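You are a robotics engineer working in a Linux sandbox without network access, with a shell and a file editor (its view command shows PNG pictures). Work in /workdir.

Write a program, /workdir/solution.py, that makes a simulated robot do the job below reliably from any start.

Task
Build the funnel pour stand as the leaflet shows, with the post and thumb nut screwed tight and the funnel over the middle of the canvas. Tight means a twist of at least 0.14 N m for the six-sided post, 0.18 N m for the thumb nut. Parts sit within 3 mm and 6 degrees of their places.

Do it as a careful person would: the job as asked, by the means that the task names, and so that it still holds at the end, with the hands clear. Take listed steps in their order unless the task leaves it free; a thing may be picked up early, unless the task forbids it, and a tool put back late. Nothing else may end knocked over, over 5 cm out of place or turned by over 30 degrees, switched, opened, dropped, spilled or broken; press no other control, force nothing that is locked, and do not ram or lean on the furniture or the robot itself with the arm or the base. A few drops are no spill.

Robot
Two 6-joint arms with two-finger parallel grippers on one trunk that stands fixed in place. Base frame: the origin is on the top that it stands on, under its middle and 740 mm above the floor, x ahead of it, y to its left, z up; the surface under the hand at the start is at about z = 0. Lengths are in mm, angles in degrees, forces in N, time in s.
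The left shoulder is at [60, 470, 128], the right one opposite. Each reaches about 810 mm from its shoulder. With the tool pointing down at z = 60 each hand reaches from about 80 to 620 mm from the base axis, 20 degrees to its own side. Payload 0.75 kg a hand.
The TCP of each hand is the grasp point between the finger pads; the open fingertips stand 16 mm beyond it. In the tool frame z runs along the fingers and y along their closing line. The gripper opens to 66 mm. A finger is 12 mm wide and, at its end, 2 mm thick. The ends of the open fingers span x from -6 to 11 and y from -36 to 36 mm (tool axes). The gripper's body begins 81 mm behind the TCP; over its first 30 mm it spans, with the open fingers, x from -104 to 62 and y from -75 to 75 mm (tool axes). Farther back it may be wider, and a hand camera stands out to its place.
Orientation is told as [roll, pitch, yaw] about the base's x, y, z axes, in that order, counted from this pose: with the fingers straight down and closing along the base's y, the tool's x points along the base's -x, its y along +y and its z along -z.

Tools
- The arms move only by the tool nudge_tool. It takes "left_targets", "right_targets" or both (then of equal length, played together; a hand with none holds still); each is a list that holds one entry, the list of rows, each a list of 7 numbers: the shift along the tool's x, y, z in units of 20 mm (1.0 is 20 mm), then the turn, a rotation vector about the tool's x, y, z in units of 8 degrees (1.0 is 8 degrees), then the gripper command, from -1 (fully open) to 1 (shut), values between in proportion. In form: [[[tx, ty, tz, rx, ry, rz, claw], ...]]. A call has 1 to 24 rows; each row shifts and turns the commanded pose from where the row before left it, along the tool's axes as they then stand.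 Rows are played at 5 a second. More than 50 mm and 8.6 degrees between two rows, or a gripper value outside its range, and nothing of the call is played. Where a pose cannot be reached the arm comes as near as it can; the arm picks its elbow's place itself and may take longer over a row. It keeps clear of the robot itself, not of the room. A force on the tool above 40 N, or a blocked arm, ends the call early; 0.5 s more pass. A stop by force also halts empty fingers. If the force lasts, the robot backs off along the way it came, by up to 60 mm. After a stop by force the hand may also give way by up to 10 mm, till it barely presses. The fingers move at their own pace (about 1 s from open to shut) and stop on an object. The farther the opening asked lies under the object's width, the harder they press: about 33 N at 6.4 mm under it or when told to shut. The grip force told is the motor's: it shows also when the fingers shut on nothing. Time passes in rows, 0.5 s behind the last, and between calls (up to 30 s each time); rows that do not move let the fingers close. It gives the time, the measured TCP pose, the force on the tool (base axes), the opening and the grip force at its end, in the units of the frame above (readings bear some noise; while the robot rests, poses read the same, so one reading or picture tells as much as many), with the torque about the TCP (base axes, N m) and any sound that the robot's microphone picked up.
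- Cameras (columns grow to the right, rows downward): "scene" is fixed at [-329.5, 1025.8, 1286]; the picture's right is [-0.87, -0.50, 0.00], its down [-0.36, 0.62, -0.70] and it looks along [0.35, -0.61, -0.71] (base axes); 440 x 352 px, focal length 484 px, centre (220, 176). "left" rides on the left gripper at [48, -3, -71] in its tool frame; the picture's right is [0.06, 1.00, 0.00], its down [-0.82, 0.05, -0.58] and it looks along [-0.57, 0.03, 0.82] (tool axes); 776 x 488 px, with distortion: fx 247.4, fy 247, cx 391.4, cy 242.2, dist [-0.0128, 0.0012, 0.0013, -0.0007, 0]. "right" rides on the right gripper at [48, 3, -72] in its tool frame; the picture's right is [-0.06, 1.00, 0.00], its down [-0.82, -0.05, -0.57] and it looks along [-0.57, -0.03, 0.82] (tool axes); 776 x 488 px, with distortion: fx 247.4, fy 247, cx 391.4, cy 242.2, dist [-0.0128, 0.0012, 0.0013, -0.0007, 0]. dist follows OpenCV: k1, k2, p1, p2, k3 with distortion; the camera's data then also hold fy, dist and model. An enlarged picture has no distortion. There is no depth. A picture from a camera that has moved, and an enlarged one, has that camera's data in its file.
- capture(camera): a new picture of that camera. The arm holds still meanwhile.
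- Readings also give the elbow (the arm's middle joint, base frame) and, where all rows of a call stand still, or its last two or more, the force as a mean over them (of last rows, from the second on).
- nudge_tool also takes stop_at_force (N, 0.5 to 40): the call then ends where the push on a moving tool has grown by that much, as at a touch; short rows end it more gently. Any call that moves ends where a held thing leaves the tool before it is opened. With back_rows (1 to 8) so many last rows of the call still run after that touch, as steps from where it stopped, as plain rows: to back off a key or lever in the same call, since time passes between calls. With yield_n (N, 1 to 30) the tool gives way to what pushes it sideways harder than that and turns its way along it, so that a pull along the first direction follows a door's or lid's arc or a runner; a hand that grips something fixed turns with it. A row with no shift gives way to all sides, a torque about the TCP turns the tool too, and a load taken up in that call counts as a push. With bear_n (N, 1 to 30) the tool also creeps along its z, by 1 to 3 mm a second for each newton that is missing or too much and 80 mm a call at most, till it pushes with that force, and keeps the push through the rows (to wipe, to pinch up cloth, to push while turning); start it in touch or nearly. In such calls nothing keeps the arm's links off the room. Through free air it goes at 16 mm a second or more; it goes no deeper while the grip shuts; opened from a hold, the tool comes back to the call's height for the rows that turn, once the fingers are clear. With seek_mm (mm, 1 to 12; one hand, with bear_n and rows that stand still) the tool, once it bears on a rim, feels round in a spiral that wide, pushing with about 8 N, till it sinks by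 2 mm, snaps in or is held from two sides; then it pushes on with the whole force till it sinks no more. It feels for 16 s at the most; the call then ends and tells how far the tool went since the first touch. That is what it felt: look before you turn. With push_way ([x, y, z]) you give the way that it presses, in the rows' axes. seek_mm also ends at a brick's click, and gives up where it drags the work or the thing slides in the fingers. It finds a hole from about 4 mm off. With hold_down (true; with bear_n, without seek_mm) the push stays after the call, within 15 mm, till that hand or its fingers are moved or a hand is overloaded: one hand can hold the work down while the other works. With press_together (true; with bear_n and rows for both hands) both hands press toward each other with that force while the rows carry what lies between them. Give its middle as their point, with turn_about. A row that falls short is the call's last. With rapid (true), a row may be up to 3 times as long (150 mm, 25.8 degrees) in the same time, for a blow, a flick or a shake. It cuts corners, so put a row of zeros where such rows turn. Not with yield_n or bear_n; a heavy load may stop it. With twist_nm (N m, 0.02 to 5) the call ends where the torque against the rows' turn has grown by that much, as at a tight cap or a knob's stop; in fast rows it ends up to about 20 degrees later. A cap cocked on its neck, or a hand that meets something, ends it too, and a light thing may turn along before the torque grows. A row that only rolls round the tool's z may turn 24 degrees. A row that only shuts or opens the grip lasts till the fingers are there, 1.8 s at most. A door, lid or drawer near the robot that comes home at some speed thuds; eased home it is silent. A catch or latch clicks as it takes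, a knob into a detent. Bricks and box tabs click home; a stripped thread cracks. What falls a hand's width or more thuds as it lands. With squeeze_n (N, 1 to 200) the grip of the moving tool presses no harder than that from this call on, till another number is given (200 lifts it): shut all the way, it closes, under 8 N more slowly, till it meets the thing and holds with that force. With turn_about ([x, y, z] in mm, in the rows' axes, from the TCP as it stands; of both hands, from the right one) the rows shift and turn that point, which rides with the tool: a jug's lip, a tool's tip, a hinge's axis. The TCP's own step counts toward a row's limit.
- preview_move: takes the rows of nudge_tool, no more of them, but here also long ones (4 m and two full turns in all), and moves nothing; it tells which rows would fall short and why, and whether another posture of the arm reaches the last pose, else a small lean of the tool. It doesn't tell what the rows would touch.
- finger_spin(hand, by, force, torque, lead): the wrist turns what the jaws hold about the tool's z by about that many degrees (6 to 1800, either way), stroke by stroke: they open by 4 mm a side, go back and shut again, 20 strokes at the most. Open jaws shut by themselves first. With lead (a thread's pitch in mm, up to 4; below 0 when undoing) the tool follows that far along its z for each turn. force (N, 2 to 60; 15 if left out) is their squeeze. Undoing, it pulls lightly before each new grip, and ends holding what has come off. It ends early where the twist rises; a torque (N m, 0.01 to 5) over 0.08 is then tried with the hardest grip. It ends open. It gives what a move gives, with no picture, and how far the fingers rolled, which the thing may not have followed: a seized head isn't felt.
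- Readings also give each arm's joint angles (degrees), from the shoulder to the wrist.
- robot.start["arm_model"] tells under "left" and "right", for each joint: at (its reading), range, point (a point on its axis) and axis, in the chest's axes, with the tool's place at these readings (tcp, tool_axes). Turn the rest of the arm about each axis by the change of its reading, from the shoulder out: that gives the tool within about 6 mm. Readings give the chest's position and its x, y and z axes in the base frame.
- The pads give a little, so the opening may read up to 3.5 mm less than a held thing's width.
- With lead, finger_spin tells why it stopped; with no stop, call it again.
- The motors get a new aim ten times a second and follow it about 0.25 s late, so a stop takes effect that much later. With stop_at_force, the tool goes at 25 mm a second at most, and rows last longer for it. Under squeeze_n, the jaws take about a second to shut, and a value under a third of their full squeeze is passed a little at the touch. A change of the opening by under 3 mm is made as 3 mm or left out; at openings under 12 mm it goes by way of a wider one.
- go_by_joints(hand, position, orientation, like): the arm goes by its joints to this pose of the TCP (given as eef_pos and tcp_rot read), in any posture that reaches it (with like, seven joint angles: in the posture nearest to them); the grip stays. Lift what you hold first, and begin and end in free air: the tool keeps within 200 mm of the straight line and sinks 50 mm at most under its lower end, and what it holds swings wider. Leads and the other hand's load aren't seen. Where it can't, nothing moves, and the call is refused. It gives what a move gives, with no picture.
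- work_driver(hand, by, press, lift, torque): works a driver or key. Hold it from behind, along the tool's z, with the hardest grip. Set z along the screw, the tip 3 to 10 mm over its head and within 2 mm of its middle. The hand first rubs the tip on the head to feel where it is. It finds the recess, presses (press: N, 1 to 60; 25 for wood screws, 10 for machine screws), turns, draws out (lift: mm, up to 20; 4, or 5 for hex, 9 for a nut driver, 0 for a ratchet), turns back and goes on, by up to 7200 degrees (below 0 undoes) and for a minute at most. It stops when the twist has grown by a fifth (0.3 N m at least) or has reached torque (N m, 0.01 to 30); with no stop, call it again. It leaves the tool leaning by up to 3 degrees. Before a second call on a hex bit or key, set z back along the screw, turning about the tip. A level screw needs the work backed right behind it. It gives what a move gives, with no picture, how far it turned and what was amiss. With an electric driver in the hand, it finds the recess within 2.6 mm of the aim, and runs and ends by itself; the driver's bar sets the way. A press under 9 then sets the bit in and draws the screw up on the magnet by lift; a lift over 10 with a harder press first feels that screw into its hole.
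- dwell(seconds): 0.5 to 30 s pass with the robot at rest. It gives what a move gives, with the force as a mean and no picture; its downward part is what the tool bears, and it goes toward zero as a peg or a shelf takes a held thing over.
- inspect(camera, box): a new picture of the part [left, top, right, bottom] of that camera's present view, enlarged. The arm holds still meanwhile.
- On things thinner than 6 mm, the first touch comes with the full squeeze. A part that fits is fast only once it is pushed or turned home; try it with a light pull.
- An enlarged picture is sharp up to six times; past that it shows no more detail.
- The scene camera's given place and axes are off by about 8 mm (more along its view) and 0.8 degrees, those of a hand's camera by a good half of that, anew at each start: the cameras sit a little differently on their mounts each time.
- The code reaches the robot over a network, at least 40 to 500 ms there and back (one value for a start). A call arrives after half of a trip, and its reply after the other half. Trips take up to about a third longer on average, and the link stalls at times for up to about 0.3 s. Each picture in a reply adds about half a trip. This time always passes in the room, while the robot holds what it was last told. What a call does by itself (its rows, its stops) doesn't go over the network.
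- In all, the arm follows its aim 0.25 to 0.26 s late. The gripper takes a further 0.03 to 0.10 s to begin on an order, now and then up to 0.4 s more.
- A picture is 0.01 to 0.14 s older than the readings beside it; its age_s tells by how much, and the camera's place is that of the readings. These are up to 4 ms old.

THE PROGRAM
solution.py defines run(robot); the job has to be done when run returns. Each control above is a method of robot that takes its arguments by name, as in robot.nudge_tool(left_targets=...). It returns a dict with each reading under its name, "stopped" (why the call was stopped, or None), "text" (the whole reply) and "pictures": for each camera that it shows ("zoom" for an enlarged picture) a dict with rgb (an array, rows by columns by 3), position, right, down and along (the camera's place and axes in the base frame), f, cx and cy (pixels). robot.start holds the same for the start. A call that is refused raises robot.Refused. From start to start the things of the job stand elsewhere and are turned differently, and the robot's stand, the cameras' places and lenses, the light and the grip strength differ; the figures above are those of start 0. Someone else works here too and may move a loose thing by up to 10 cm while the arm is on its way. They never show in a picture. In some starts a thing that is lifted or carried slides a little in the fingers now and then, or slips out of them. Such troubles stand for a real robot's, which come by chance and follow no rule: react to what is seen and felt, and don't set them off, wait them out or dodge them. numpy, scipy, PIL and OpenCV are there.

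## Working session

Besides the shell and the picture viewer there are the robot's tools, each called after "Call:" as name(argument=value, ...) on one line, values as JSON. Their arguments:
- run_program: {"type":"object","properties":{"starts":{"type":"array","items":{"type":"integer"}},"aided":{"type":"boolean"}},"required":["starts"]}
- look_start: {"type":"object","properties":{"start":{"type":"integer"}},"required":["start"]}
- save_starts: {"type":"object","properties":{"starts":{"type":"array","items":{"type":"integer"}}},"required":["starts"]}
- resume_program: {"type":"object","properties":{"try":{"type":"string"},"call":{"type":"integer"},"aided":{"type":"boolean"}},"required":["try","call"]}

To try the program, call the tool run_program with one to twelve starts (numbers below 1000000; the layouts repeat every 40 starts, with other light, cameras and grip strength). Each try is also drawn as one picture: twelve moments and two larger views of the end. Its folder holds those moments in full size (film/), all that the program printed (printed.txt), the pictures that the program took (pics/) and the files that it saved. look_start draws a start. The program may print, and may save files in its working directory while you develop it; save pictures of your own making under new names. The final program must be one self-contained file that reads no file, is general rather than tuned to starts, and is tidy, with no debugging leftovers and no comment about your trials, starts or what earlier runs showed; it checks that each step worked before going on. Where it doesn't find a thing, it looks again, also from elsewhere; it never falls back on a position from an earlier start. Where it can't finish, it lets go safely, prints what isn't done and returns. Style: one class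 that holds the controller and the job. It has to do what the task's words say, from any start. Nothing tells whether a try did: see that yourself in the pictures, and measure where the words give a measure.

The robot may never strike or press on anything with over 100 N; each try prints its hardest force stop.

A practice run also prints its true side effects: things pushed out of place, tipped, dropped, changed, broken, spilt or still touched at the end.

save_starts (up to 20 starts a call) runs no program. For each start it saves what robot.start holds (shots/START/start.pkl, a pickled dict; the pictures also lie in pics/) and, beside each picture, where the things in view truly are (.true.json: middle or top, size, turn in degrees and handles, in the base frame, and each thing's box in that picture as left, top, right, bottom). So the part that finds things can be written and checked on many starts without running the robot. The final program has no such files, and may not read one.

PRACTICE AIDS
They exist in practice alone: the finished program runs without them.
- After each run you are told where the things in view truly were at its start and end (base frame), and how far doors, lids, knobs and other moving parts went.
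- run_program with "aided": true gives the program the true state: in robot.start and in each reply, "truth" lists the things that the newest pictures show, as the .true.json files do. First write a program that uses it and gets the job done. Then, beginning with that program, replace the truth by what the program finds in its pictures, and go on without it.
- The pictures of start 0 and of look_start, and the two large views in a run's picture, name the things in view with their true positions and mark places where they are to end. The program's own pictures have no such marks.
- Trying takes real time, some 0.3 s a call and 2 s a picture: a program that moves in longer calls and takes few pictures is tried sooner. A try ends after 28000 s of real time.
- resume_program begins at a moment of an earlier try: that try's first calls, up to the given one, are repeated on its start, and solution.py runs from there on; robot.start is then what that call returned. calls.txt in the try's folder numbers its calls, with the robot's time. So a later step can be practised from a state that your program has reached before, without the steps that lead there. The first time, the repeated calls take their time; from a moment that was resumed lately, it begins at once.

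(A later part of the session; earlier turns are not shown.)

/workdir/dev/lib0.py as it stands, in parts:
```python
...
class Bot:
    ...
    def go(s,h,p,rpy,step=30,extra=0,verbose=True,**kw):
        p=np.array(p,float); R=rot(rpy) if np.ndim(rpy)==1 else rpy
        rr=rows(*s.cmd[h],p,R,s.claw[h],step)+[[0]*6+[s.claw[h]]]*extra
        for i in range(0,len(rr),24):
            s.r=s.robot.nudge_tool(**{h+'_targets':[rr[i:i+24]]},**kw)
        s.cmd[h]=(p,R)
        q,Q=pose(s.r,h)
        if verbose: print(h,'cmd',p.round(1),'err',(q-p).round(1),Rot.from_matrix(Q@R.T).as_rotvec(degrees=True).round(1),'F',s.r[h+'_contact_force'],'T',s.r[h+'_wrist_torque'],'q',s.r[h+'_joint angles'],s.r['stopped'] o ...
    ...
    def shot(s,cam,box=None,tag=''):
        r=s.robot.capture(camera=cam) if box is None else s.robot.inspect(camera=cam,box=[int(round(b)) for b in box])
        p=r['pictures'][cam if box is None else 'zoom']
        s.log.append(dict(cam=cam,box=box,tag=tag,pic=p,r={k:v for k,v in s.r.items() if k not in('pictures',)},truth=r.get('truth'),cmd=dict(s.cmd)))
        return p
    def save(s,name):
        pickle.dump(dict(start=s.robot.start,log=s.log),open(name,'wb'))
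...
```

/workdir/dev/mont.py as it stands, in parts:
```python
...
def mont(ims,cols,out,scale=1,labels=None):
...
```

View /workdir/pics/a.png

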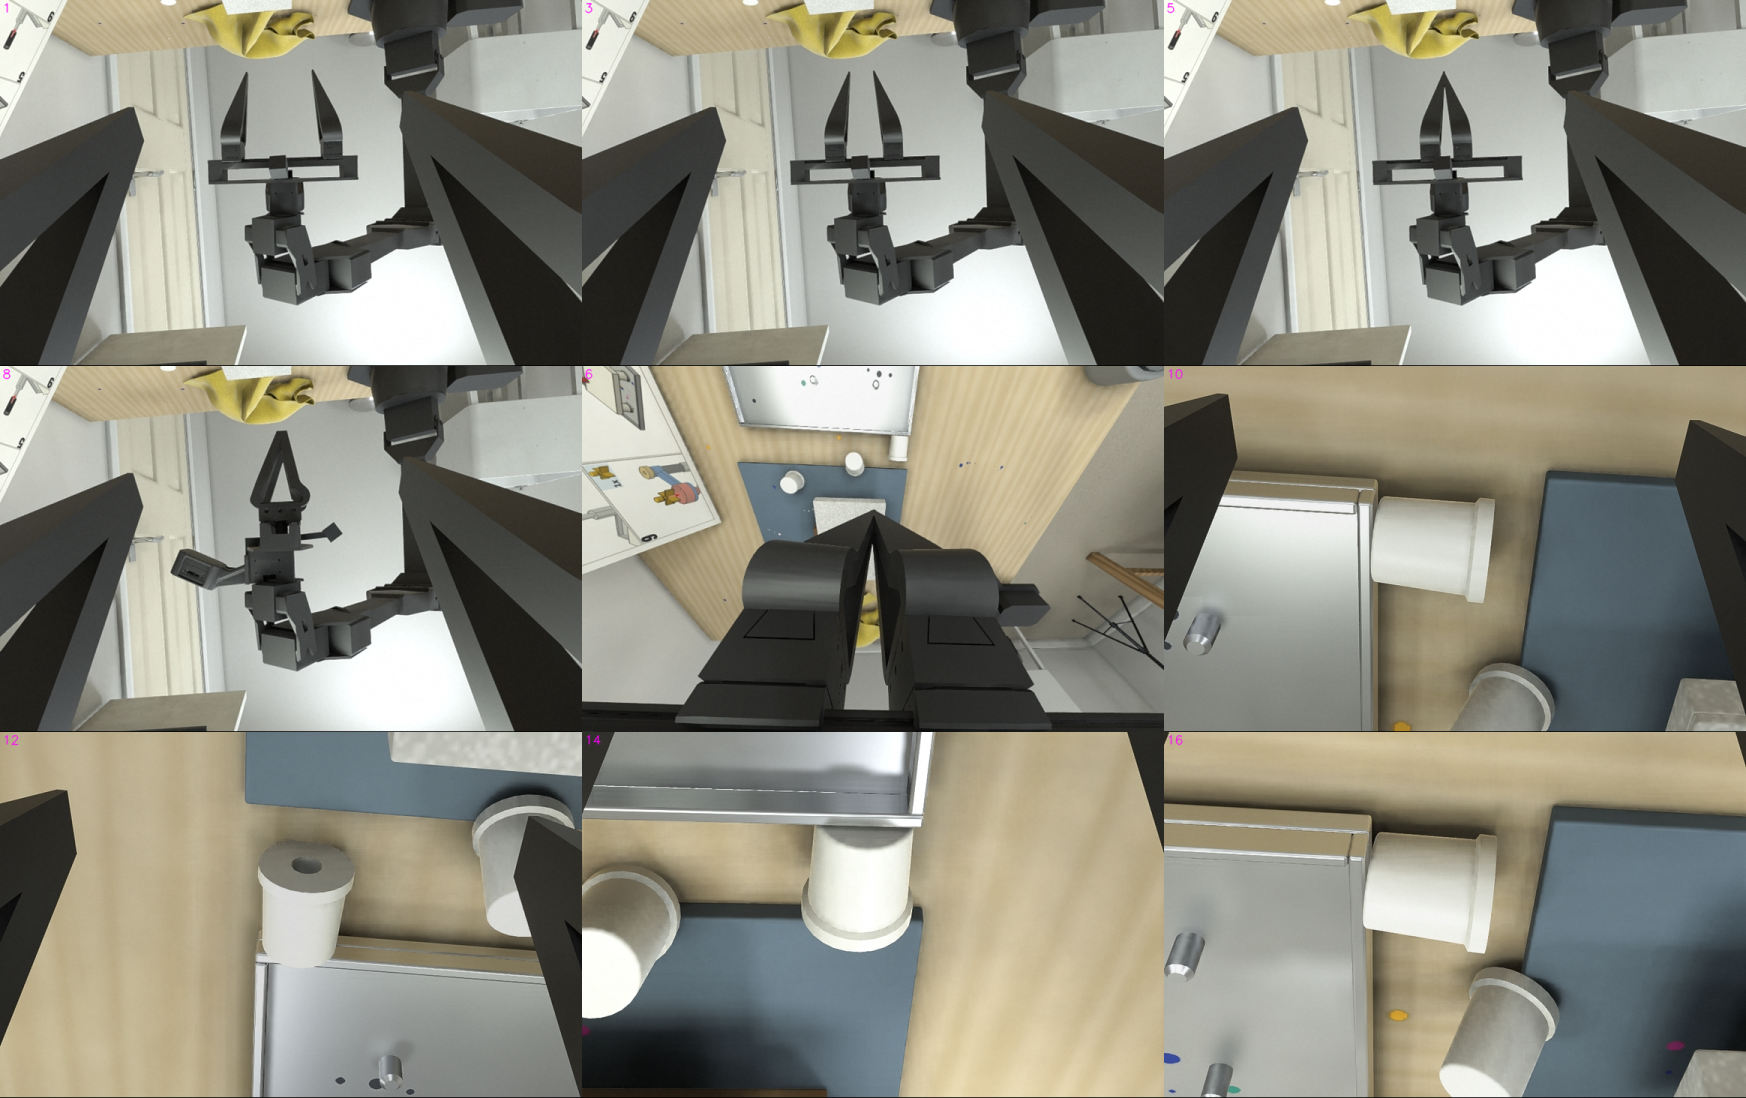

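```bash
cd /workdir; cat > solution.py <<'E'
import sys; sys.path.insert(0,'/workdir/dev')
from lib0 import *
def run(robot):
    b=Bot(robot); rng=np.random.default_rng(1)
    for h,sg,o in (('right',-1,'left'),('left',1,'right')):
        b.go(o,[200,-sg*330,250],[0,0,0],verbose=False)
        # same pose from several sides
        P=np.array([270,sg*100,190.])
        for d in ([30,0,0],[-30,0,0],[0,30,0],[0,-30,0],[0,0,30],[0,0,-30]):
            b.go(h,P+d,[0,0,0],verbose=False); b.go(h,P,[0,0,0],verbose=False,extra=3); b.shot(h,tag='rep')
        for d in ([10,0,0],[-10,0,0],[0,10,0],[0,-10,0],[0,0,10],[0,0,-10]):
            b.go(h,P,d,verbose=False); b.go(h,P,[0,0,0],verbose=False,extra=3); b.shot(h,tag='rep')
        for i in range(26):
            P=[rng.uniform(200,340),sg*rng.uniform(-20,230),rng.uniform(130,220)]
            if sg<0 and P[1]<-150: P[2]+=50
            rpy=[rng.uniform(-1,1)*(25 if i%2 else 0),rng.uniform(-25,15)*(i%2),rng.uniform(-80,80)]
            b.go(h,P,rpy,extra=3); b.shot(h,tag='rnd')
    b.save('log.pkl')
E
```

```text
(no output)
```

Call:
run_program(starts=[39,2])

```text
start 39: the program ran to its end; ended at 251 s after 178 calls; force stops 0; side effects: none; picture: runs/007_start39/film.png
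truly, at the start (base frame, mm): drip pan middle [305.0, 10.0, 11.0], turned -90.0 degrees; canvas riser middle [352.0, 229.0, 21.0], turned -71.0 degrees; canvas riser middle [393.0, 322.0, 21.0], turned 126.0 degrees; canvas riser middle [358.0, 174.0, 21.0], turned 178.0 degrees; small canvas middle [275.0, 275.0, 49.0], turned -90.0 degrees; spacer sleeve middle [416.0, -262.0, 31.0], turned 179.0 degrees; ring arm middle [285.0, -300.0, 16.0], turned -90.0 degrees; pouring funnel middle [439.0, -111.0, 20.0], turned 169.0 degrees; funnel divider middle [288.0, -225.0, 28.0], turned -119.0 degrees; six-sided post middle [405.0, -335.0, 82.0], turned 90.0 degrees; thumb nut middle [183.0, -232.0, 11.0], turned -86.0 degrees; funnel board middle [315.0, -255.0, 31.0], turned -90.0 degrees; funnel stand leaflet middle [585.0, 10.0, 133.0], turned -90.0 degrees; riser board middle [315.0, 275.0, 21.0], turned -90.0 degrees; red painting t-shirt middle [256.0, -529.0, 35.0], its own corners (two of the hem, then the upper outer ends) [[196.0, -553.0, 1.0], [247.0, -506.0, 1.0], [362.0, -540.0, 1.0], [280.0, -568.0, 1.0]], the middle of its top edge [272.0, -550.0, 77.0], 17% lying open
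truly, at the end (base frame, mm): drip pan middle [305.0, 10.0, 11.0], turned -90.0 degrees; canvas riser middle [352.0, 229.0, 21.0], turned -71.0 degrees; canvas riser middle [393.0, 322.0, 21.0], turned 126.0 degrees; canvas riser middle [358.0, 174.0, 21.0], turned 178.0 degrees; canvas riser middle [211.0, 177.0, 21.0], turned 51.0 degrees; small canvas middle [275.0, 275.0, 49.0], turned -90.0 degrees; spacer sleeve middle [416.0, -262.0, 31.0], turned 179.0 degrees; ring arm middle [285.0, -300.0, 16.0], turned -90.0 degrees; pouring funnel middle [439.0, -111.0, 20.0], turned 169.0 degrees; funnel divider middle [288.0, -225.0, 28.0], turned -119.0 degrees; six-sided post middle [405.0, -335.0, 82.0], turned 90.0 degrees; thumb nut middle [183.0, -232.0, 11.0], turned -86.0 degrees; funnel board middle [315.0, -255.0, 31.0], turned -90.0 degrees; riser board middle [315.0, 275.0, 21.0], turned -90.0 degrees; funnel stand leaflet middle [585.0, 10.0, 133.0], turned -90.0 degrees; red painting t-shirt middle [256.0, -529.0, 35.0], its own corners (two of the hem, then the upper outer ends) [[196.0, -553.0, 1.0], [247.0, -506.0, 1.0], [362.0, -540.0, 1.0], [280.0, -568.0, 1.0]], the middle of its top edge [272.0, -550.0, 77.0], 17% lying open
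]  []
left cmd [204.7  26.7 190.7] err [-0.7  2.6  0.5] [-0.1 -0.2 -0. ] F [-4.6, 15.0, -3.4] T [0.31, 0.23, -0.04] q [72.0, 21.1, 0.0, 68.1, -0.1, 90.7, 144.2]  []
left cmd [221.6 107.6 143. ] err [-0.1 -1.2 -2.7] [ 0.5 -0.3  0.2] F [4.0, -13.4, 1.6] T [0.3, 0.17, 0.13] q [73.3, 3.0, 0.0, 105.3, -16.4, 62.3, 22.5]  []
left cmd [206.4  23.7 147.3] err [-0.  -0.3  1. ] [ 0.  -0.6 -0.2] F [0.4, -0.4, 1.6] T [0.35, -0.02, -0.04] q [72.1, 22.8, 0.0, 73.6, -0.6, 83.3, 145.1]  []
left cmd [333.6 179.1 190.4] err [-1.5 -1.9 -3.7] [0.1 0.5 0.4] F [7.0, -13.7, 3.2] T [0.26, 0.18, 0.13] q [57.0, 11.3, 0.0, 85.8, -20.1, 89.4, -19.7]  []
left cmd [216.5  70.1 138.4] err [ 1.7 -0.3  5.5] [-0.6 -0.7  0.3] F [0.4, 0.2, 4.8] T [0.25, -0.05, -0.01] q [68.6, 14.7, 0.0, 86.7, -0.4, 77.8, 31.2]  []
left cmd [240.4   4.4 196.7] err [0.5 1.2 1.1] [-0.2 -0.5  0.6] F [-4.9, 15.8, -6.4] T [-0.33, 0.0, -0.03] q [71.9, 28.2, 0.0, 55.7, -7.9, 94.6, -2.8]  []
left cmd [260.1 151.3 144.1] err [ 0.1 -1.8 -2.1] [0.3 0.  0.6] F [7.1, -12.6, 2.4] T [0.35, 0.09, -0.01] q [58.1, 5.8, 0.0, 99.4, -0.1, 75.1, -8.3]  []
left cmd [230.3  83.7 171.7] err [-1.4  3.4 -1.5] [0.5 0.1 0.4] F [-1.9, 7.2, -2.9] T [0.2, 0.15, 0.11] q [75.1, 4.3, 0.0, 98.8, -20.9, 66.3, 7.6]  []
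left cmd [315.7  -4.5 138.4] err [0.9 0.6 1.5] [-0.  -0.3  0.1] F [-11.5, 20.1, -6.4] T [-0.25, -0.29, -0.04] q [61.7, 40.2, 0.0, 45.9, -0.2, 93.8, 35.8]  []
left cmd [218.5  76.7 160.5] err [ 1.  -1.2 -4.2] [ 0.6 -0.3  0.6] F [2.3, -15.4, 2.2] T [0.28, 0.15, 0.16] q [77.4, 10.9, 0.0, 92.3, -21.1, 74.1, 17.7]  []
left cmd [329.8 135.6 140.5] err [-1.8  1.   1.3] [-0.3 -0.3  0.4] F [-8.0, 10.1, -3.3] T [-0.18, -0.3, -0.01] q [51.2, 14.5, 0.0, 87.4, -0.1, 77.8, -13.8]  []
left cmd [288.4 134.1 132.9] err [ 0.2 -1.6 -4. ] [ 0.5  0.4 -0.1] F [10.5, -13.1, 1.3] T [0.33, 0.14, -0.16] q [49.9, 19.0, 0.0, 85.0, 12.4, 87.8, 113.6]  []
left cmd [293.8 153.2 144.7] err [ 1.1 -0.5 -3.1] [0.1 0.4 0.2] F [7.9, -10.5, 1.9] T [0.19, 0.26, -0.02] q [53.4, 8.8, 0.0, 95.4, 0.3, 76.0, 127.8]  []
left cmd [290.4 216.7 161.4] err [-0.7 -0.1 -0.5] [-0.2 -0.2  0.5] F [4.0, -9.3, 2.6] T [0.34, 0.04, 0.08] q [55.9, -14.8, 0.0, 122.8, -18.0, 51.5, 14.3]  []
left cmd [238.8 117.6 180.2] err [0.1 2.8 0.7] [-0.2 -0.2  0.1] F [-5.6, 9.8, -4.9] T [-0.17, -0.23, -0.01] q [63.0, 6.7, 0.0, 90.6, -0.1, 82.4, 75.2]  []
left cmd [335.3  94.5 205.4] err [ 0.6 -0.3 -4.5] [0.6 0.3 0.5] F [6.9, -9.8, 1.8] T [0.27, 0.06, -0.05] q [53.0, 5.7, 0.0, 91.2, 2.0, 59.7, 60.6]  []

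start 2: the program ran to its end; ended at 217 s after 178 calls; force stops 0; side effects: none; picture: runs/007_start2/film.png
truly, at the start (base frame, mm): drip pan middle [305.0, 10.0, 11.0], turned -90.0 degrees; canvas riser middle [233.0, 168.0, 21.0], turned -152.0 degrees; canvas riser middle [331.0, 141.0, 12.0], turned 0.0 degrees; canvas riser middle [392.0, 276.0, 21.0], turned 80.0 degrees; canvas riser middle [342.0, 226.0, 21.0], turned 100.0 degrees; small canvas middle [275.0, 275.0, 49.0], turned -90.0 degrees; spacer sleeve middle [435.0, -288.0, 31.0], turned -30.0 degrees; ring arm middle [285.0, -300.0, 16.0], turned -90.0 degrees; pouring funnel middle [431.0, -154.0, 43.0], turned -74.0 degrees; funnel divider middle [330.0, -164.0, 28.0], turned -59.0 degrees; six-sided post middle [405.0, -335.0, 82.0], turned 90.0 degrees; thumb nut middle [211.0, -240.0, 14.0], turned 13.0 degrees; funnel board middle [315.0, -255.0, 31.0], turned -90.0 degrees; riser board middle [315.0, 275.0, 21.0], turned -90.0 degrees; funnel stand leaflet middle [588.0, 4.0, 133.0], turned -88.0 degrees; red painting t-shirt middle [256.0, -529.0, 35.0], its own corners (two of the hem, then the upper outer ends) [[197.0, -553.0, 1.0], [247.0, -506.0, 1.0], [362.0, -539.0, 1.0], [281.0, -568.0, 1.0]], the middle of its top edge [272.0, -550.0, 77.0], 17% lying open
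truly, at the end (base frame, mm): drip pan middle [305.0, 10.0, 11.0], turned -90.0 degrees; canvas riser middle [233.0, 168.0, 21.0], turned -152.0 degrees; canvas riser middle [331.0, 141.0, 12.0], turned 0.0 degrees; canvas riser middle [392.0, 276.0, 21.0], turned 80.0 degrees; canvas riser middle [342.0, 226.0, 21.0], turned 100.0 degrees; small canvas middle [275.0, 275.0, 49.0], turned -90.0 degrees; spacer sleeve middle [435.0, -288.0, 31.0], turned -30.0 degrees; ring arm middle [285.0, -300.0, 16.0], turned -90.0 degrees; pouring funnel middle [431.0, -154.0, 43.0], turned -74.0 degrees; funnel divider middle [330.0, -164.0, 28.0], turned -59.0 degrees; six-sided post middle [405.0, -335.0, 82.0], turned 90.0 degrees; thumb nut middle [211.0, -240.0, 14.0], turned 13.0 degrees; funnel board middle [315.0, -255.0, 31.0], turned -90.0 degrees; riser board middle [315.0, 275.0, 21.0], turned -90.0 degrees; red painting t-shirt middle [256.0, -529.0, 35.0], its own corners (two of the hem, then the upper outer ends) [[197.0, -553.0, 1.0], [247.0, -506.0, 1.0], [362.0, -539.0, 1.0], [281.0, -568.0, 1.0]], the middle of its top edge [272.0, -550.0, 77.0], 17% lying open; funnel stand leaflet middle [588.0, 4.0, 133.0], turned -88.0 degrees
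]
left cmd [204.7  26.7 190.7] err [-0.2  1.1 -1.3] [ 0.1 -0.3 -0.1] F [-4.4, 14.1, -5.4] T [-0.29, -0.09, -0.08] q [72.0, 21.5, 0.0, 67.8, -0.3, 90.7, 144.2]  []
left cmd [221.6 107.6 143. ] err [-0.3 -1.7 -3.6] [ 0.8 -0.   0.3] F [3.5, -12.6, 0.1] T [0.29, 0.09, 0.11] q [73.2, 3.3, 0.0, 104.9, -16.2, 62.8, 22.5]  []
left cmd [206.4  23.7 147.3] err [-0.9  1.4  0. ] [ 0.4 -0.5 -0.1] F [-4.1, 13.3, -2.5] T [-0.07, -0.14, -0.03] q [72.1, 22.6, 0.0, 74.0, -0.6, 83.4, 145.2]  []
left cmd [333.6 179.1 190.4] err [-0.5 -2.6 -5.4] [0.5 0.3 0.5] F [7.2, -12.2, 2.0] T [0.19, 0.28, 0.15] q [57.0, 11.7, 0.0, 85.6, -20.4, 89.4, -19.4]  []
left cmd [216.5  70.1 138.4] err [ 2.2 -1.   5. ] [-0.2 -0.3  0.3] F [0.7, 0.6, 3.8] T [0.08, 0.2, -0.03] q [68.5, 15.2, 0.0, 86.1, -0.2, 78.4, 31.1]  []
left cmd [240.4   4.4 196.7] err [0.5 0.9 0.4] [ 0.1 -0.2  0.6] F [-4.9, 15.5, -5.8] T [-0.3, 0.03, -0.08] q [71.9, 28.7, 0.0, 55.0, -7.8, 95.3, -3.0]  []
left cmd [260.1 151.3 144.1] err [ 2.1  0.1 -3.7] [0.6 0.1 0.5] F [6.2, -11.0, 1.4] T [0.28, 0.06, -0.01] q [57.8, 5.9, 0.0, 99.5, -0.3, 75.1, -8.6]  []
left cmd [230.3  83.7 171.7] err [-0.6  2.7 -4.1] [0.9 0.1 0.3] F [0.5, -4.5, -1.9] T [0.29, 0.18, 0.14] q [75.1, 4.7, 0.0, 98.7, -20.9, 66.2, 7.4]  []
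left cmd [315.7  -4.5 138.4] err [0.9 0.8 1.1] [-0.  -0.3  0. ] F [-9.9, 18.3, -5.4] T [-0.22, -0.27, 0.0] q [61.6, 40.1, 0.0, 46.0, -0.2, 93.7, 35.7]  []
left cmd [218.5  76.7 160.5] err [-1.6 -0.6 -5.4] [ 0.8 -0.2  0.4] F [2.4, -13.9, 1.0] T [0.3, 0.07, 0.14] q [77.7, 10.8, 0.0, 92.6, -21.1, 74.1, 17.8]  []
left cmd [329.8 135.6 140.5] err [-1.5  2.7  1. ] [-0.1 -0.3  0.5] F [-6.7, 8.3, -3.1] T [-0.16, -0.32, 0.0] q [51.1, 14.5, 0.0, 87.5, -0.2, 77.8, -13.7]  []
left cmd [288.4 134.1 132.9] err [ 0.7 -0.8 -5.8] [ 0.6  0.5 -0. ] F [10.5, -12.4, 1.1] T [0.29, 0.11, -0.13] q [49.7, 19.2, 0.0, 85.0, 12.4, 87.9, 113.6]  []
left cmd [293.8 153.2 144.7] err [ 0.9 -1.  -3.7] [0.4 0.4 0.3] F [8.3, -10.2, 1.0] T [0.17, 0.29, -0.02] q [53.5, 9.1, 0.0, 95.2, 0.1, 76.3, 128.1]  []
left cmd [290.4 216.7 161.4] err [ 0.3 -0.7 -1.1] [ 0.2 -0.1  0.5] F [5.8, -9.1, 1.7] T [0.25, 0.11, 0.08] q [55.9, -14.4, 0.0, 122.4, -18.0, 51.8, 14.1]  []
left cmd [238.8 117.6 180.2] err [-0.4  1.5  1.2] [ 0.  -0.2  0.1] F [-4.7, 10.0, -5.3] T [-0.22, -0.22, -0.05] q [63.1, 7.1, 0.0, 90.1, -0.2, 82.8, 75.4]  []
left cmd [335.3  94.5 205.4] err [ 0.8  0.5 -7.2] [0.5 0.5 0.5] F [6.9, -11.2, 3.0] T [0.33, 0.11, -0.01] q [52.8, 5.7, 0.0, 91.7, 2.4, 59.3, 60.2]  []
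```

```bash
cd /workdir; ls runs; grep -c reach runs/*/printed.txt
```

```text
003_start0
004_start39
005_start39
006_start1
007_start2
007_start39
runs/003_start0/printed.txt:2
runs/004_start39/printed.txt:0
runs/005_start39/printed.txt:0
runs/006_start1/printed.txt:0
runs/007_start2/printed.txt:1
runs/007_start39/printed.txt:1
```

```bash
cd /workdir; cat > dev/vis.py <<'E'
import numpy as np, cv2
from scipy.spatial.transform import Rotation as Rot

def unit(v):
    v=np.asarray(v,float); return v/np.maximum(np.linalg.norm(v,axis=-1,keepdims=True),1e-12)
def turn(rv): return Rot.from_rotvec(np.asarray(rv,float),degrees=True).as_matrix()
def frame(R=np.eye(3),p=(0,0,0)):
    T=np.eye(4); T[:3,:3]=R; T[:3,3]=p; return T
def inv(T): return frame(T[:3,:3].T,-T[:3,:3].T@T[:3,3])
def apply(T,X): return np.asarray(X,float)@T[:3,:3].T+T[:3,3]
def rotvec(R): return Rot.from_matrix(R[:3,:3]).as_rotvec(degrees=True)
def step(v): return frame(turn(v[3:6]),v[:3])

class Mesh:
    def __init__(s,verts,tris):
        s.v=np.asarray(verts,float); t=np.asarray(tris)
        a,b,c=(s.v[t[:,k]] for k in range(3))
        n=np.cross(b-a,c-a); ok=np.linalg.norm(n,axis=1)>1e-9
        s.t=t[ok]; s.n=unit(n[ok]); s.a,s.e1,s.e2=a[ok],(b-a)[ok],(c-a)[ok]
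        own={}
        for f,tri in enumerate(s.t):
            for k in range(3):
                own.setdefault(tuple(sorted((tri[k],tri[k-2]))),[]).append(f)
        e=[(k,f) for k,f in own.items() if len(f)==2 and s.n[f[0]]@s.n[f[1]]<0.99999]
        s.ends=s.v[np.array([k for k,f in e])]; s.faces=np.array([f for k,f in e])
        s.sharp=np.einsum('ij,ij->i',s.n[s.faces[:,0]],s.n[s.faces[:,1]])<np.cos(np.radians(35))
    def __add__(s,o): return Mesh(np.vstack([s.v,o.v]),np.vstack([s.t,o.t+len(s.v)]))
    def at(s,T): return Mesh(apply(T,s.v),s.t)
    def hides(s,eye,P,slack=0.3):
        front=np.einsum('ij,ij->i',s.n,eye-s.a)>0
        o=eye-s.a[front]; e1,e2=s.e1[front],s.e2[front]
        d=P-eye; L=np.linalg.norm(d,axis=1)
        N=np.cross(e2,e1); det=d@N.T
        with np.errstate(all='ignore'):
            u=d@np.cross(e2,o).T/det; v=d@np.cross(o,e1).T/det; t=-np.einsum('ij,ij->i',o,N)/det
            return ((u>-1e-6)&(v>-1e-6)&(u+v<1+1e-6)&(t>0)&((1-t)*L[:,None]>slack)).any(1)
    def contour(s,eye,spacing):
        front=np.einsum('ij,ij->i',s.n,eye-s.a)>0
        f=front[s.faces]; rim=f[:,0]!=f[:,1]
        use=np.flatnonzero(rim|(f[:,0]&s.sharp))
        A,B=s.ends[use,0],s.ends[use,1]; L=np.linalg.norm(B-A,axis=1); c=np.concatenate([[0],np.cumsum(L)])
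        at=np.arange(spacing/2,c[-1],spacing); k=np.searchsorted(c,at)-1
        T=unit(B-A)[k]; P=A[k]+T*(at-c[k])[:,None]
        out=unit(np.cross(T,P-eye)); out*=np.where(np.einsum('ij,ij->i',out,s.n[s.faces[use[k]]].sum(1))<0,-1,1)[:,None]
        seen=~s.hides(eye,P+0.05*out*rim[use[k],None])
        return P[seen],out[seen],rim[use[k]][seen]

def lathe(profile,n=40,phase=0):
    ang=np.radians(phase)+np.arange(n)*2*np.pi/n
    v=[];idx=[]
    for r,z in profile:
        if r==0: idx.append(np.full(n,len(v))); v.append((0,0,z))
        else: idx.append(len(v)+np.arange(n)); v+= [(r*np.cos(a),r*np.sin(a),z) for a in ang]
    if profile[0][0]: idx.append(idx[0])
    t=[]
    for a,b in zip(idx,idx[1:]):
        t+=list(zip(a,np.roll(a,-1),np.roll(b,-1)))+list(zip(a,np.roll(b,-1),b))
    return Mesh(v,t)
def block(x,y,z):
    m=lathe([(0,0),(2**.5,0),(2**.5,1),(0,1)],4,45)
    v=m.v.copy(); v[:,:2]=(v[:,:2]+1)/2
    lo=np.array([x[0],y[0],z[0]]); hi=np.array([x[1],y[1],z[1]])
    return Mesh(lo+v*(hi-lo),m.t)

class View:
    def __init__(s,pic):
        s.rgb=pic['rgb']; s.h,s.w=s.rgb.shape[:2]
        s.f=np.array([pic['f'],pic.get('fy',pic['f'])]); s.c=np.array([pic['cx'],pic['cy']])
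        s.dist=np.array(pic.get('dist',np.zeros(5)),float)
        R=np.array([pic['right'],pic['down'],pic['along']]).T
        s.told=frame(Rot.from_matrix(R).as_matrix(),pic['position']); s.T=s.told.copy()
        s.img=cv2.GaussianBlur(s.rgb.astype(np.float32),(0,0),0.7)
    def pix(s,Xc):
        z=np.maximum(Xc[...,2],1e-3); x=np.clip(Xc[...,0]/z,-3,3); y=np.clip(Xc[...,1]/z,-3,3)
        k1,k2,p1,p2,k3=s.dist; r2=x*x+y*y; g=1+r2*(k1+r2*(k2+r2*k3))
        return np.stack([x*g+2*p1*x*y+p2*(r2+2*x*x),y*g+p1*(r2+2*y*y)+2*p2*x*y],-1)*s.f+s.c
    def project(s,X): return s.pix(apply(inv(s.T),X))
    def rays(s,uv):
        uv=np.asarray(uv,float); d=np.concatenate([(uv-s.c)/s.f,np.ones(uv.shape[:-1]+(1,))],-1)
        for _ in range(6): d[...,:2]+=(uv-s.pix(d))/s.f
        return d@s.T[:3,:3].T
    def on_plane(s,uv,z):
        d=s.rays(uv); return s.T[:3,3]+d*((z-s.T[2,3])/np.minimum(d[...,2],-1e-3))[...,None]
    def sample(s,img,uv):
        uv=uv.astype(np.float32)
        return cv2.remap(img,uv[...,0],uv[...,1],cv2.INTER_LINEAR,borderMode=cv2.BORDER_REPLICATE)
    def inside(s,uv,m=0): return (uv>m).all(-1)&(uv<np.array([s.w,s.h])-1-m).all(-1)
E
cd dev; cat > t1.py <<'E'
from vis import *; from mont import *
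L=pickle.load(open('../runs/007_start39/log.pkl','rb'))['log']
board=block((-125,125),(-110,110),(0,6))
objs=[(board,frame(p=(315,-255,0))),(board,frame(p=(315,275,0))),(block((-110,110),(-110,110),(0,12)),frame(p=(305,10,0)))]
ims=[]
for l in [L[i] for i in (0,13,14,38,51,52)]:
    v=View(l['pic']); im=v.rgb.copy()
    for m,T in objs:
        P,o,r=m.contour(apply(inv(T),v.T[:3,3]),5)
        for u in v.project(apply(T,P)): cv2.circle(im,tuple(np.round(u).astype(int).tolist()),1,(0,255,0),-1)
    ims.append(im)
mont(ims,2,'../pics/a.png')
E
python3 t1.py
```

```text
(no output)
```

View /workdir/pics/a.png

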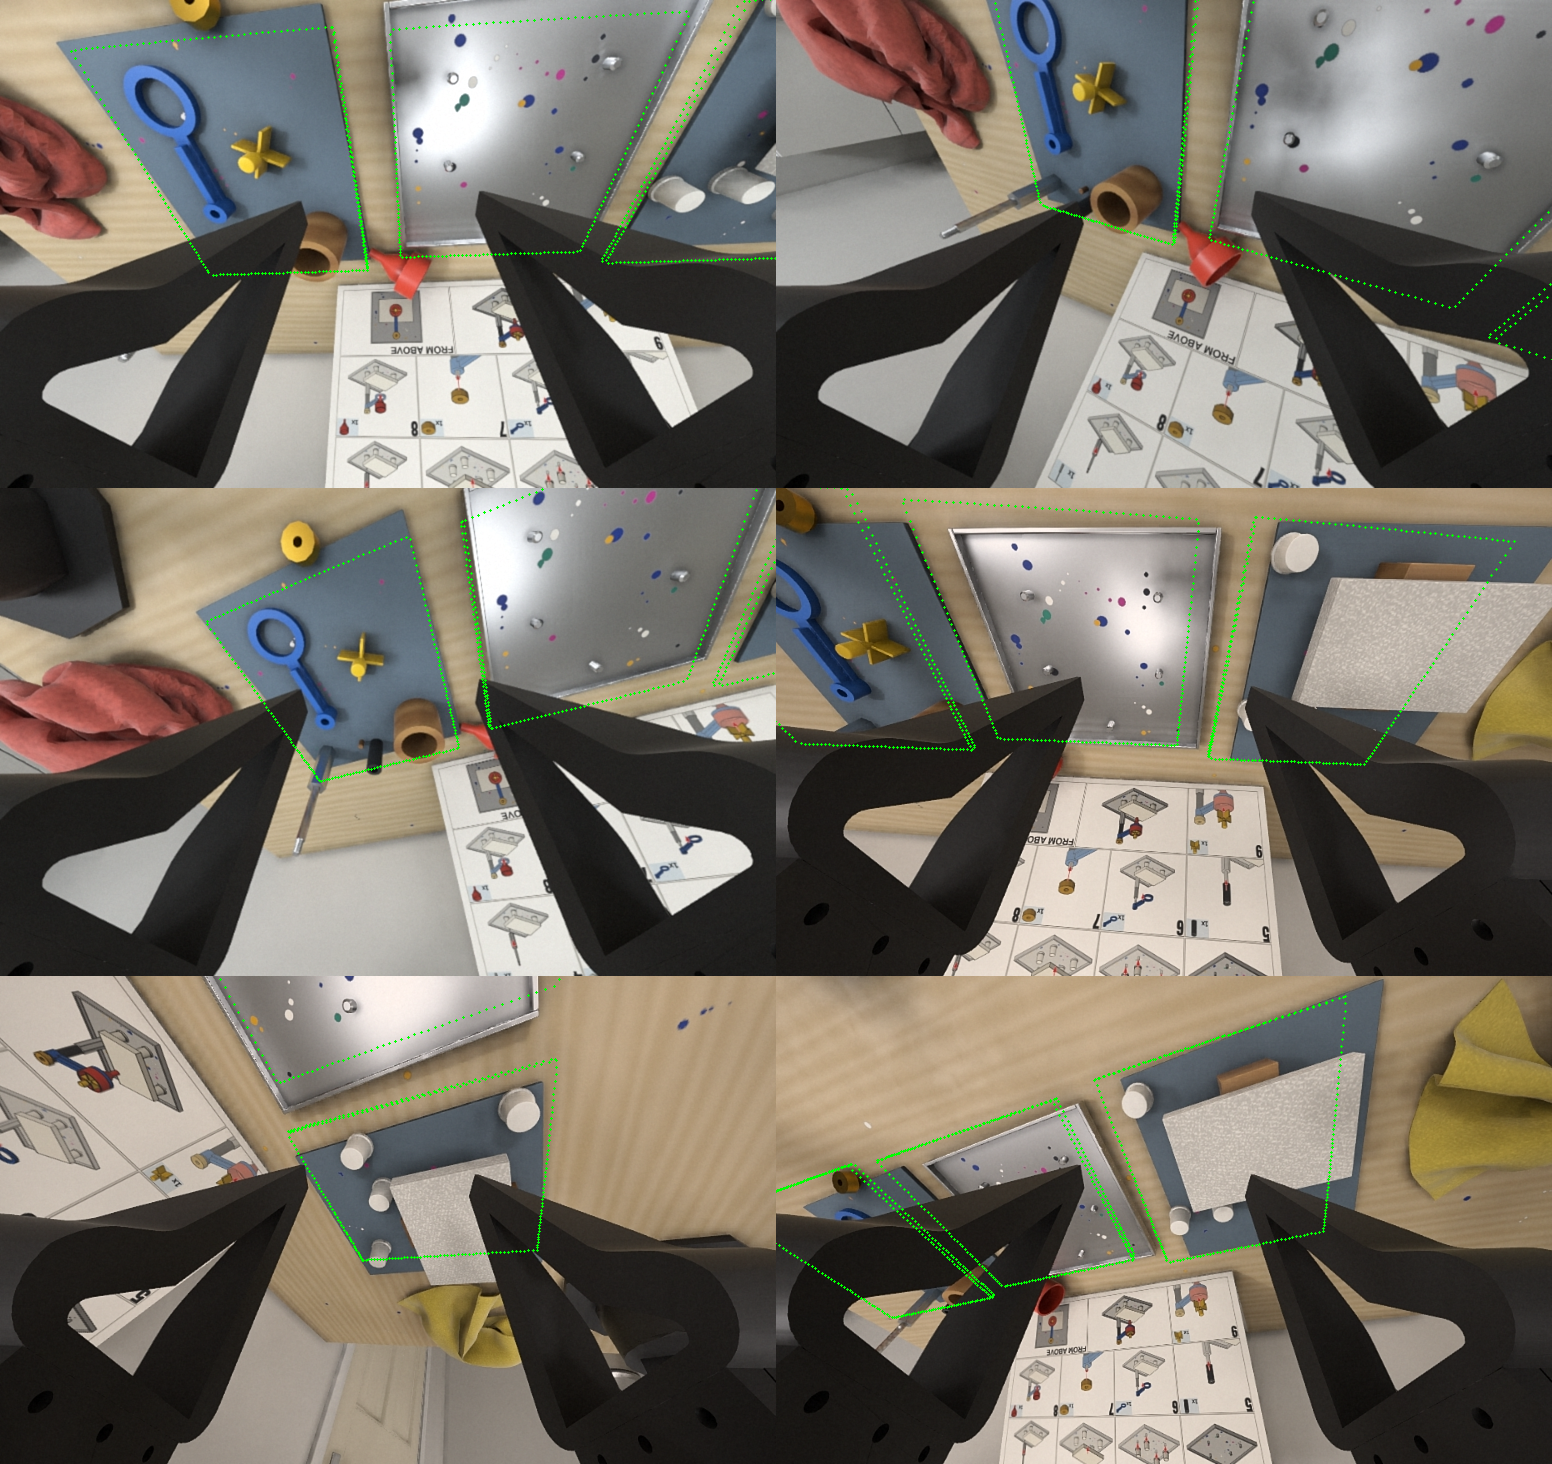

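```bash
cd /workdir/dev; cat > t2.py <<'E'
from vis import *; from mont import *
import sys
board=block((-125,125),(-110,110),(0,6))
objs=[(board,frame(p=(315,-255,0))),(board,frame(p=(315,275,0))),(block((-110,110),(-110,110),(11.9,12)),frame(p=(305,10,0)))]
def fingers(v):
    g=v.img.max(2); dark=(g<85).astype(np.uint8)
    dark[:170]=0
    dark=cv2.morphologyEx(dark,cv2.MORPH_OPEN,np.ones((3,3)))
    return cv2.dilate(dark,np.ones((11,11))).astype(np.float32)
def pts(v,objs,sp=3,rim_only=False):
    Ps=[];Os=[];Rs=[]
    for m,T in objs:
        P,o,r=m.contour(apply(inv(T),v.T[:3,3]),sp)
        Ps.append(apply(T,P));Os.append(o@T[:3,:3].T);Rs.append(r)
    P=np.vstack(Ps);o=np.vstack(Os);r=np.concatenate(Rs)
    u=v.project(P); 
    tang=np.cross(o,unit(P-v.T[:3,3]))
    t=unit(v.project(P+0.1*tang)-u); n=t[:,::-1]*[1,-1]; n*=np.sign(np.einsum('ij,ij->i',n,v.project(P+0.1*o)-u))[:,None]
    ok=v.inside(u,3)&(apply(inv(v.T),P)[:,2]>20)&(v.sample(v.fm,u[None])[0]<0.1)
    if rim_only: ok&=r
    return P[ok],u[ok],n[ok]
def solve(v,P,n,target,w,sig,prior):
    for it in range(4):
        u=v.project(P); r=np.einsum('ij,ij->i',u-target,n)
        T0=v.T.copy(); J=[]
        for k in range(6):
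            d=np.zeros(6); d[k]=1e-3; v.T=T0@step(d); J.append(np.einsum('ij,ij->i',v.project(P)-u,n)/1e-3)
        J=np.array(J).T; W=w/(1+(r/sig)**2)**2/sig**2
        H=J.T@(J*W[:,None]); d=-np.linalg.solve(H+np.diag(prior),J.T@(W*r)); v.T=T0@step(d)
    return r,H
def locate(v,objs=objs):
    v.fm=fingers(v)
    ch=(v.img[...,0]-v.img[...,2])/(v.img.sum(2)+20)
    chs=cv2.GaussianBlur(ch,(0,0),1.5); gx=cv2.Sobel(chs,cv2.CV_32F,1,0)/8; gy=cv2.Sobel(chs,cv2.CV_32F,0,1)/8
    P,u,n=pts(v,objs,5,True)
    best=[];T0=v.T.copy()
    g=np.arange(-7,7.1,0.7)
    Pc=apply(inv(T0),P)
    for rz in np.arange(-6,6.1,1.5):
        rv=np.array([(a,b,rz) for a in g for b in g]); Rs=turn(rv)
        uu=v.pix(np.einsum('kji,nj->kni',Rs,Pc))
        s=np.clip(v.sample(gx,uu)*n[:,0]+v.sample(gy,uu)*n[:,1],-0.005,0.012).sum(1)
        best.append((s.max(),rv[s.argmax()]))
    v.T=T0@frame(turn(max(best,key=lambda b:b[0])[1]))
    for R in (10,7,5,3):
        P,u,n=pts(v,objs,3,True); off=np.arange(-R,R+.1,.5)
        uu=u[:,None]+off[None,:,None]*n[:,None]
        s=v.sample(gx,uu)*n[:,:1]+v.sample(gy,uu)*n[:,1:]
        k=s.argmax(1); w=np.clip(s.max(1)/0.012,0,1)**2
        solve(v,P,n,u+off[k,None]*n,w,R/2.5,np.ones(6)*0.3)
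    for R in (2.5,1.5,1.5):
        P,u,n=pts(v,objs[:2],2); off=np.arange(-R-.5,R+.6,.25); t=n[:,::-1]*[1,-1]
        uu=u[:,None]+off[None,:,None]*n[:,None]
        pr=sum(v.sample(v.img,uu+a*t[:,None]) for a in(-1,0,1))/3
        s=np.linalg.norm(pr[:,4:]-pr[:,:-4],axis=2); o2=off[2:-2]
        k=np.clip(s.argmax(1),2,len(o2)-3); i=np.arange(len(k))
        a,b,c=s[i,k-2],s[i,k],s[i,k+2]; sub=np.clip(0.5*(a-c)/np.minimum(a-2*b+c,-1e-6),-1,1)*.5
        w=np.clip(b/20,0,1)**2*(b>=a)*(b>=c)
        r,H=solve(v,P,n,u+(o2[k]+sub)[:,None]*n,w,0.4,np.ones(6)*0.3)
    good=(w>.5)
    return np.median(abs(r[good])),good.sum(),np.sqrt(np.diag(np.linalg.inv(H+1e-6*np.eye(6))))
if __name__=='__main__':
  for run in ('007_start39','007_start2'):
    D=pickle.load(open(f'../runs/{run}/log.pkl','rb')); L=D['log']; out=[]; ims=[]
    for i,l in enumerate(L):
        v=View(l['pic']); q=locate(v)
        E=inv(v.told)@v.T
        if run=='007_start39' and (i<20 or 38<=i<50): print(i,l['cam'],'%.2f %d'%q[:2],q[2].round(2),(v.T[:3,3]-v.told[:3,3]).round(1),rotvec(v.T@inv(v.told)).round(2))
        out.append((v.T,q))
        if i in (0,13,14,38,51,52):
            im=v.rgb.copy()
            for u in pts(v,objs,5)[1]: cv2.circle(im,tuple(np.round(u).astype(int).tolist()),1,(0,255,0),-1)
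            ims.append(im)
    pickle.dump(out,open(run+'.poses','wb'))
  mont(ims,3,'../pics/a.png',0.7)
E
time python3 t2.py
```

```text
0 right 0.08 378 [0.09 0.2  0.11 0.04 0.02 0.02] [-0.4  8.9 -8.6] [-1.41 -3.49 -1.87]
1 right 0.18 439 [0.12 0.26 0.14 0.05 0.02 0.01] [ 1.2  8.7 -8.2] [-1.37 -3.35 -2.14]
2 right 0.18 398 [0.12 0.26 0.14 0.05 0.02 0.01] [ 1.   8.4 -8.3] [-1.37 -3.37 -2.08]
3 right 0.17 423 [0.12 0.26 0.15 0.05 0.02 0.01] [ 1.2  8.8 -8.4] [-1.34 -3.33 -2.13]
4 right 0.18 434 [0.12 0.26 0.15 0.05 0.02 0.01] [ 1.2  8.7 -8.5] [-1.35 -3.34 -2.17]
5 right 0.07 359 [0.1  0.21 0.12 0.04 0.02 0.02] [-0.2  8.7 -8.4] [-1.38 -3.44 -1.82]
6 right 0.18 428 [0.12 0.26 0.15 0.05 0.02 0.01] [ 1.2  8.5 -8.2] [-1.35 -3.34 -2.14]
7 right 0.08 349 [0.1  0.21 0.12 0.05 0.02 0.02] [-0.5  8.6 -8.5] [-1.4  -3.49 -1.82]
8 right 0.08 386 [0.09 0.2  0.11 0.04 0.02 0.02] [-0.6  8.5 -8.7] [-1.41 -3.48 -1.87]
9 right 0.18 424 [0.12 0.26 0.14 0.05 0.02 0.01] [ 1.4  8.9 -8.2] [-1.34 -3.32 -2.13]
10 right 0.17 415 [0.12 0.26 0.15 0.05 0.02 0.01] [ 1.3  8.7 -8.2] [-1.34 -3.31 -2.15]
11 right 0.18 425 [0.12 0.26 0.14 0.05 0.02 0.01] [ 0.8  8.9 -8.3] [-1.34 -3.4  -2.14]
12 right 0.10 220 [2.06 1.14 0.26 0.15 0.31 0.28] [ 0.9  7.1 -8.5] [-2.09 -3.37 -1.62]
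13 right 0.06 218 [1.5  1.   2.01 0.14 0.26 0.18] [ -2.2   8.7 -11.7] [-1.71 -4.67 -2.11]
14 right 0.12 275 [0.15 0.35 0.12 0.07 0.02 0.02] [ 0.9  6.1 -8.6] [-1.42 -3.69 -1.91]
15 right 0.10 342 [0.48 0.51 0.13 0.06 0.06 0.04] [ 0.3  5.5 -5.3] [ 0.47 -2.75 -1.58]
16 right 0.12 466 [0.51 0.15 0.14 0.03 0.08 0.04] [-2.2  5.9 -3.9] [-1.69 -2.59 -2.27]
17 right 0.08 259 [0.59 0.29 0.09 0.04 0.08 0.05] [-4.7  6.6 -7.6] [-1.61 -2.66 -2.5 ]
18 right 0.09 353 [1.06 1.73 0.74 0.24 0.2  0.17] [ -3.4   6.7 -10.3] [-0.56 -3.87 -1.55]
19 right 0.11 407 [0.4  0.25 0.17 0.05 0.05 0.02] [-4.7  8.  -7.9] [-0.67 -3.52 -2.32]
38 left 0.11 405 [0.14 0.22 0.15 0.06 0.02 0.02] [-8.9 -0.   1. ] [-4.29 -0.74 -2.79]
39 left 0.13 441 [0.17 0.24 0.18 0.06 0.02 0.02] [-9.2 -0.2  1. ] [-4.22 -0.79 -2.82]
40 left 0.14 429 [0.17 0.24 0.18 0.06 0.02 0.02] [-9.3 -0.4  0.8] [-4.23 -0.82 -2.81]
41 left 0.15 340 [0.24 0.35 0.23 0.08 0.03 0.03] [-9.1  0.4  0.4] [-4.36 -0.71 -2.82]
42 left 0.12 367 [0.2  0.27 0.22 0.07 0.02 0.03] [-9.2 -0.3  1. ] [-4.27 -0.78 -2.84]
43 left 0.19 461 [0.11 0.2  0.09 0.04 0.01 0.01] [-9.7 -1.8  1.9] [-3.98 -0.9  -2.83]
44 left 0.10 295 [0.34 0.47 0.27 0.09 0.04 0.03] [-9.8  2.  -1.6] [-4.6  -0.83 -2.82]
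45 left 0.13 438 [0.17 0.24 0.18 0.06 0.02 0.02] [-9.  -0.1  1.1] [-4.26 -0.8  -2.83]
46 left 0.13 403 [0.15 0.22 0.16 0.06 0.02 0.02] [-8.9 -0.3  1. ] [-4.26 -0.77 -2.82]
47 left 0.14 371 [0.21 0.28 0.23 0.07 0.02 0.03] [-9.4 -0.   0.9] [-4.24 -0.77 -2.88]
48 left 0.14 421 [0.16 0.24 0.18 0.06 0.02 0.02] [-9.6 -0.4  0.9] [-4.22 -0.88 -2.8 ]
49 left 0.13 438 [0.16 0.23 0.17 0.06 0.02 0.02] [-9.  -0.1  0.9] [-4.22 -0.79 -2.86]
real	0m20.532s
user	0m20.827s
sys	0m0.917s
```

```bash
cd /workdir/dev; cat > t3.py <<'E'
from t2 import *
# rectified pan floor from many views
ims=[]
for run in ('007_start39','007_start2'):
    D=pickle.load(open(f'../runs/{run}/log.pkl','rb')); L=D['log']; poses=pickle.load(open(run+'.poses','rb'))
    g=np.arange(-120,120,0.33); X,Y=np.meshgrid(g,-g)
    # pan frame yaw -90: local x = world -y, local y = world +x
    W=np.stack([305+Y,10-X,np.full_like(X,2.)],-1); st=[]
    for l,(T,q) in zip(L,poses):
        if q[2][:3].max()>0.6: continue
        v=View(l['pic']); v.T=T; u=v.project(W); im=v.sample(v.rgb.astype(np.float32),u)
        im[~v.inside(u)|(v.sample(fingers(v),u)>0.1)]=np.nan; st.append(im[::1,::1].astype(np.float16))
    st=np.array(st[::2]); ims.append(np.nan_to_num(np.nanmedian(st,0)).astype(np.uint8))
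mont(ims,2,'../pics/a.png',1)
E
python3 t3.py 2>/dev/null
```

```text
(no output)
```

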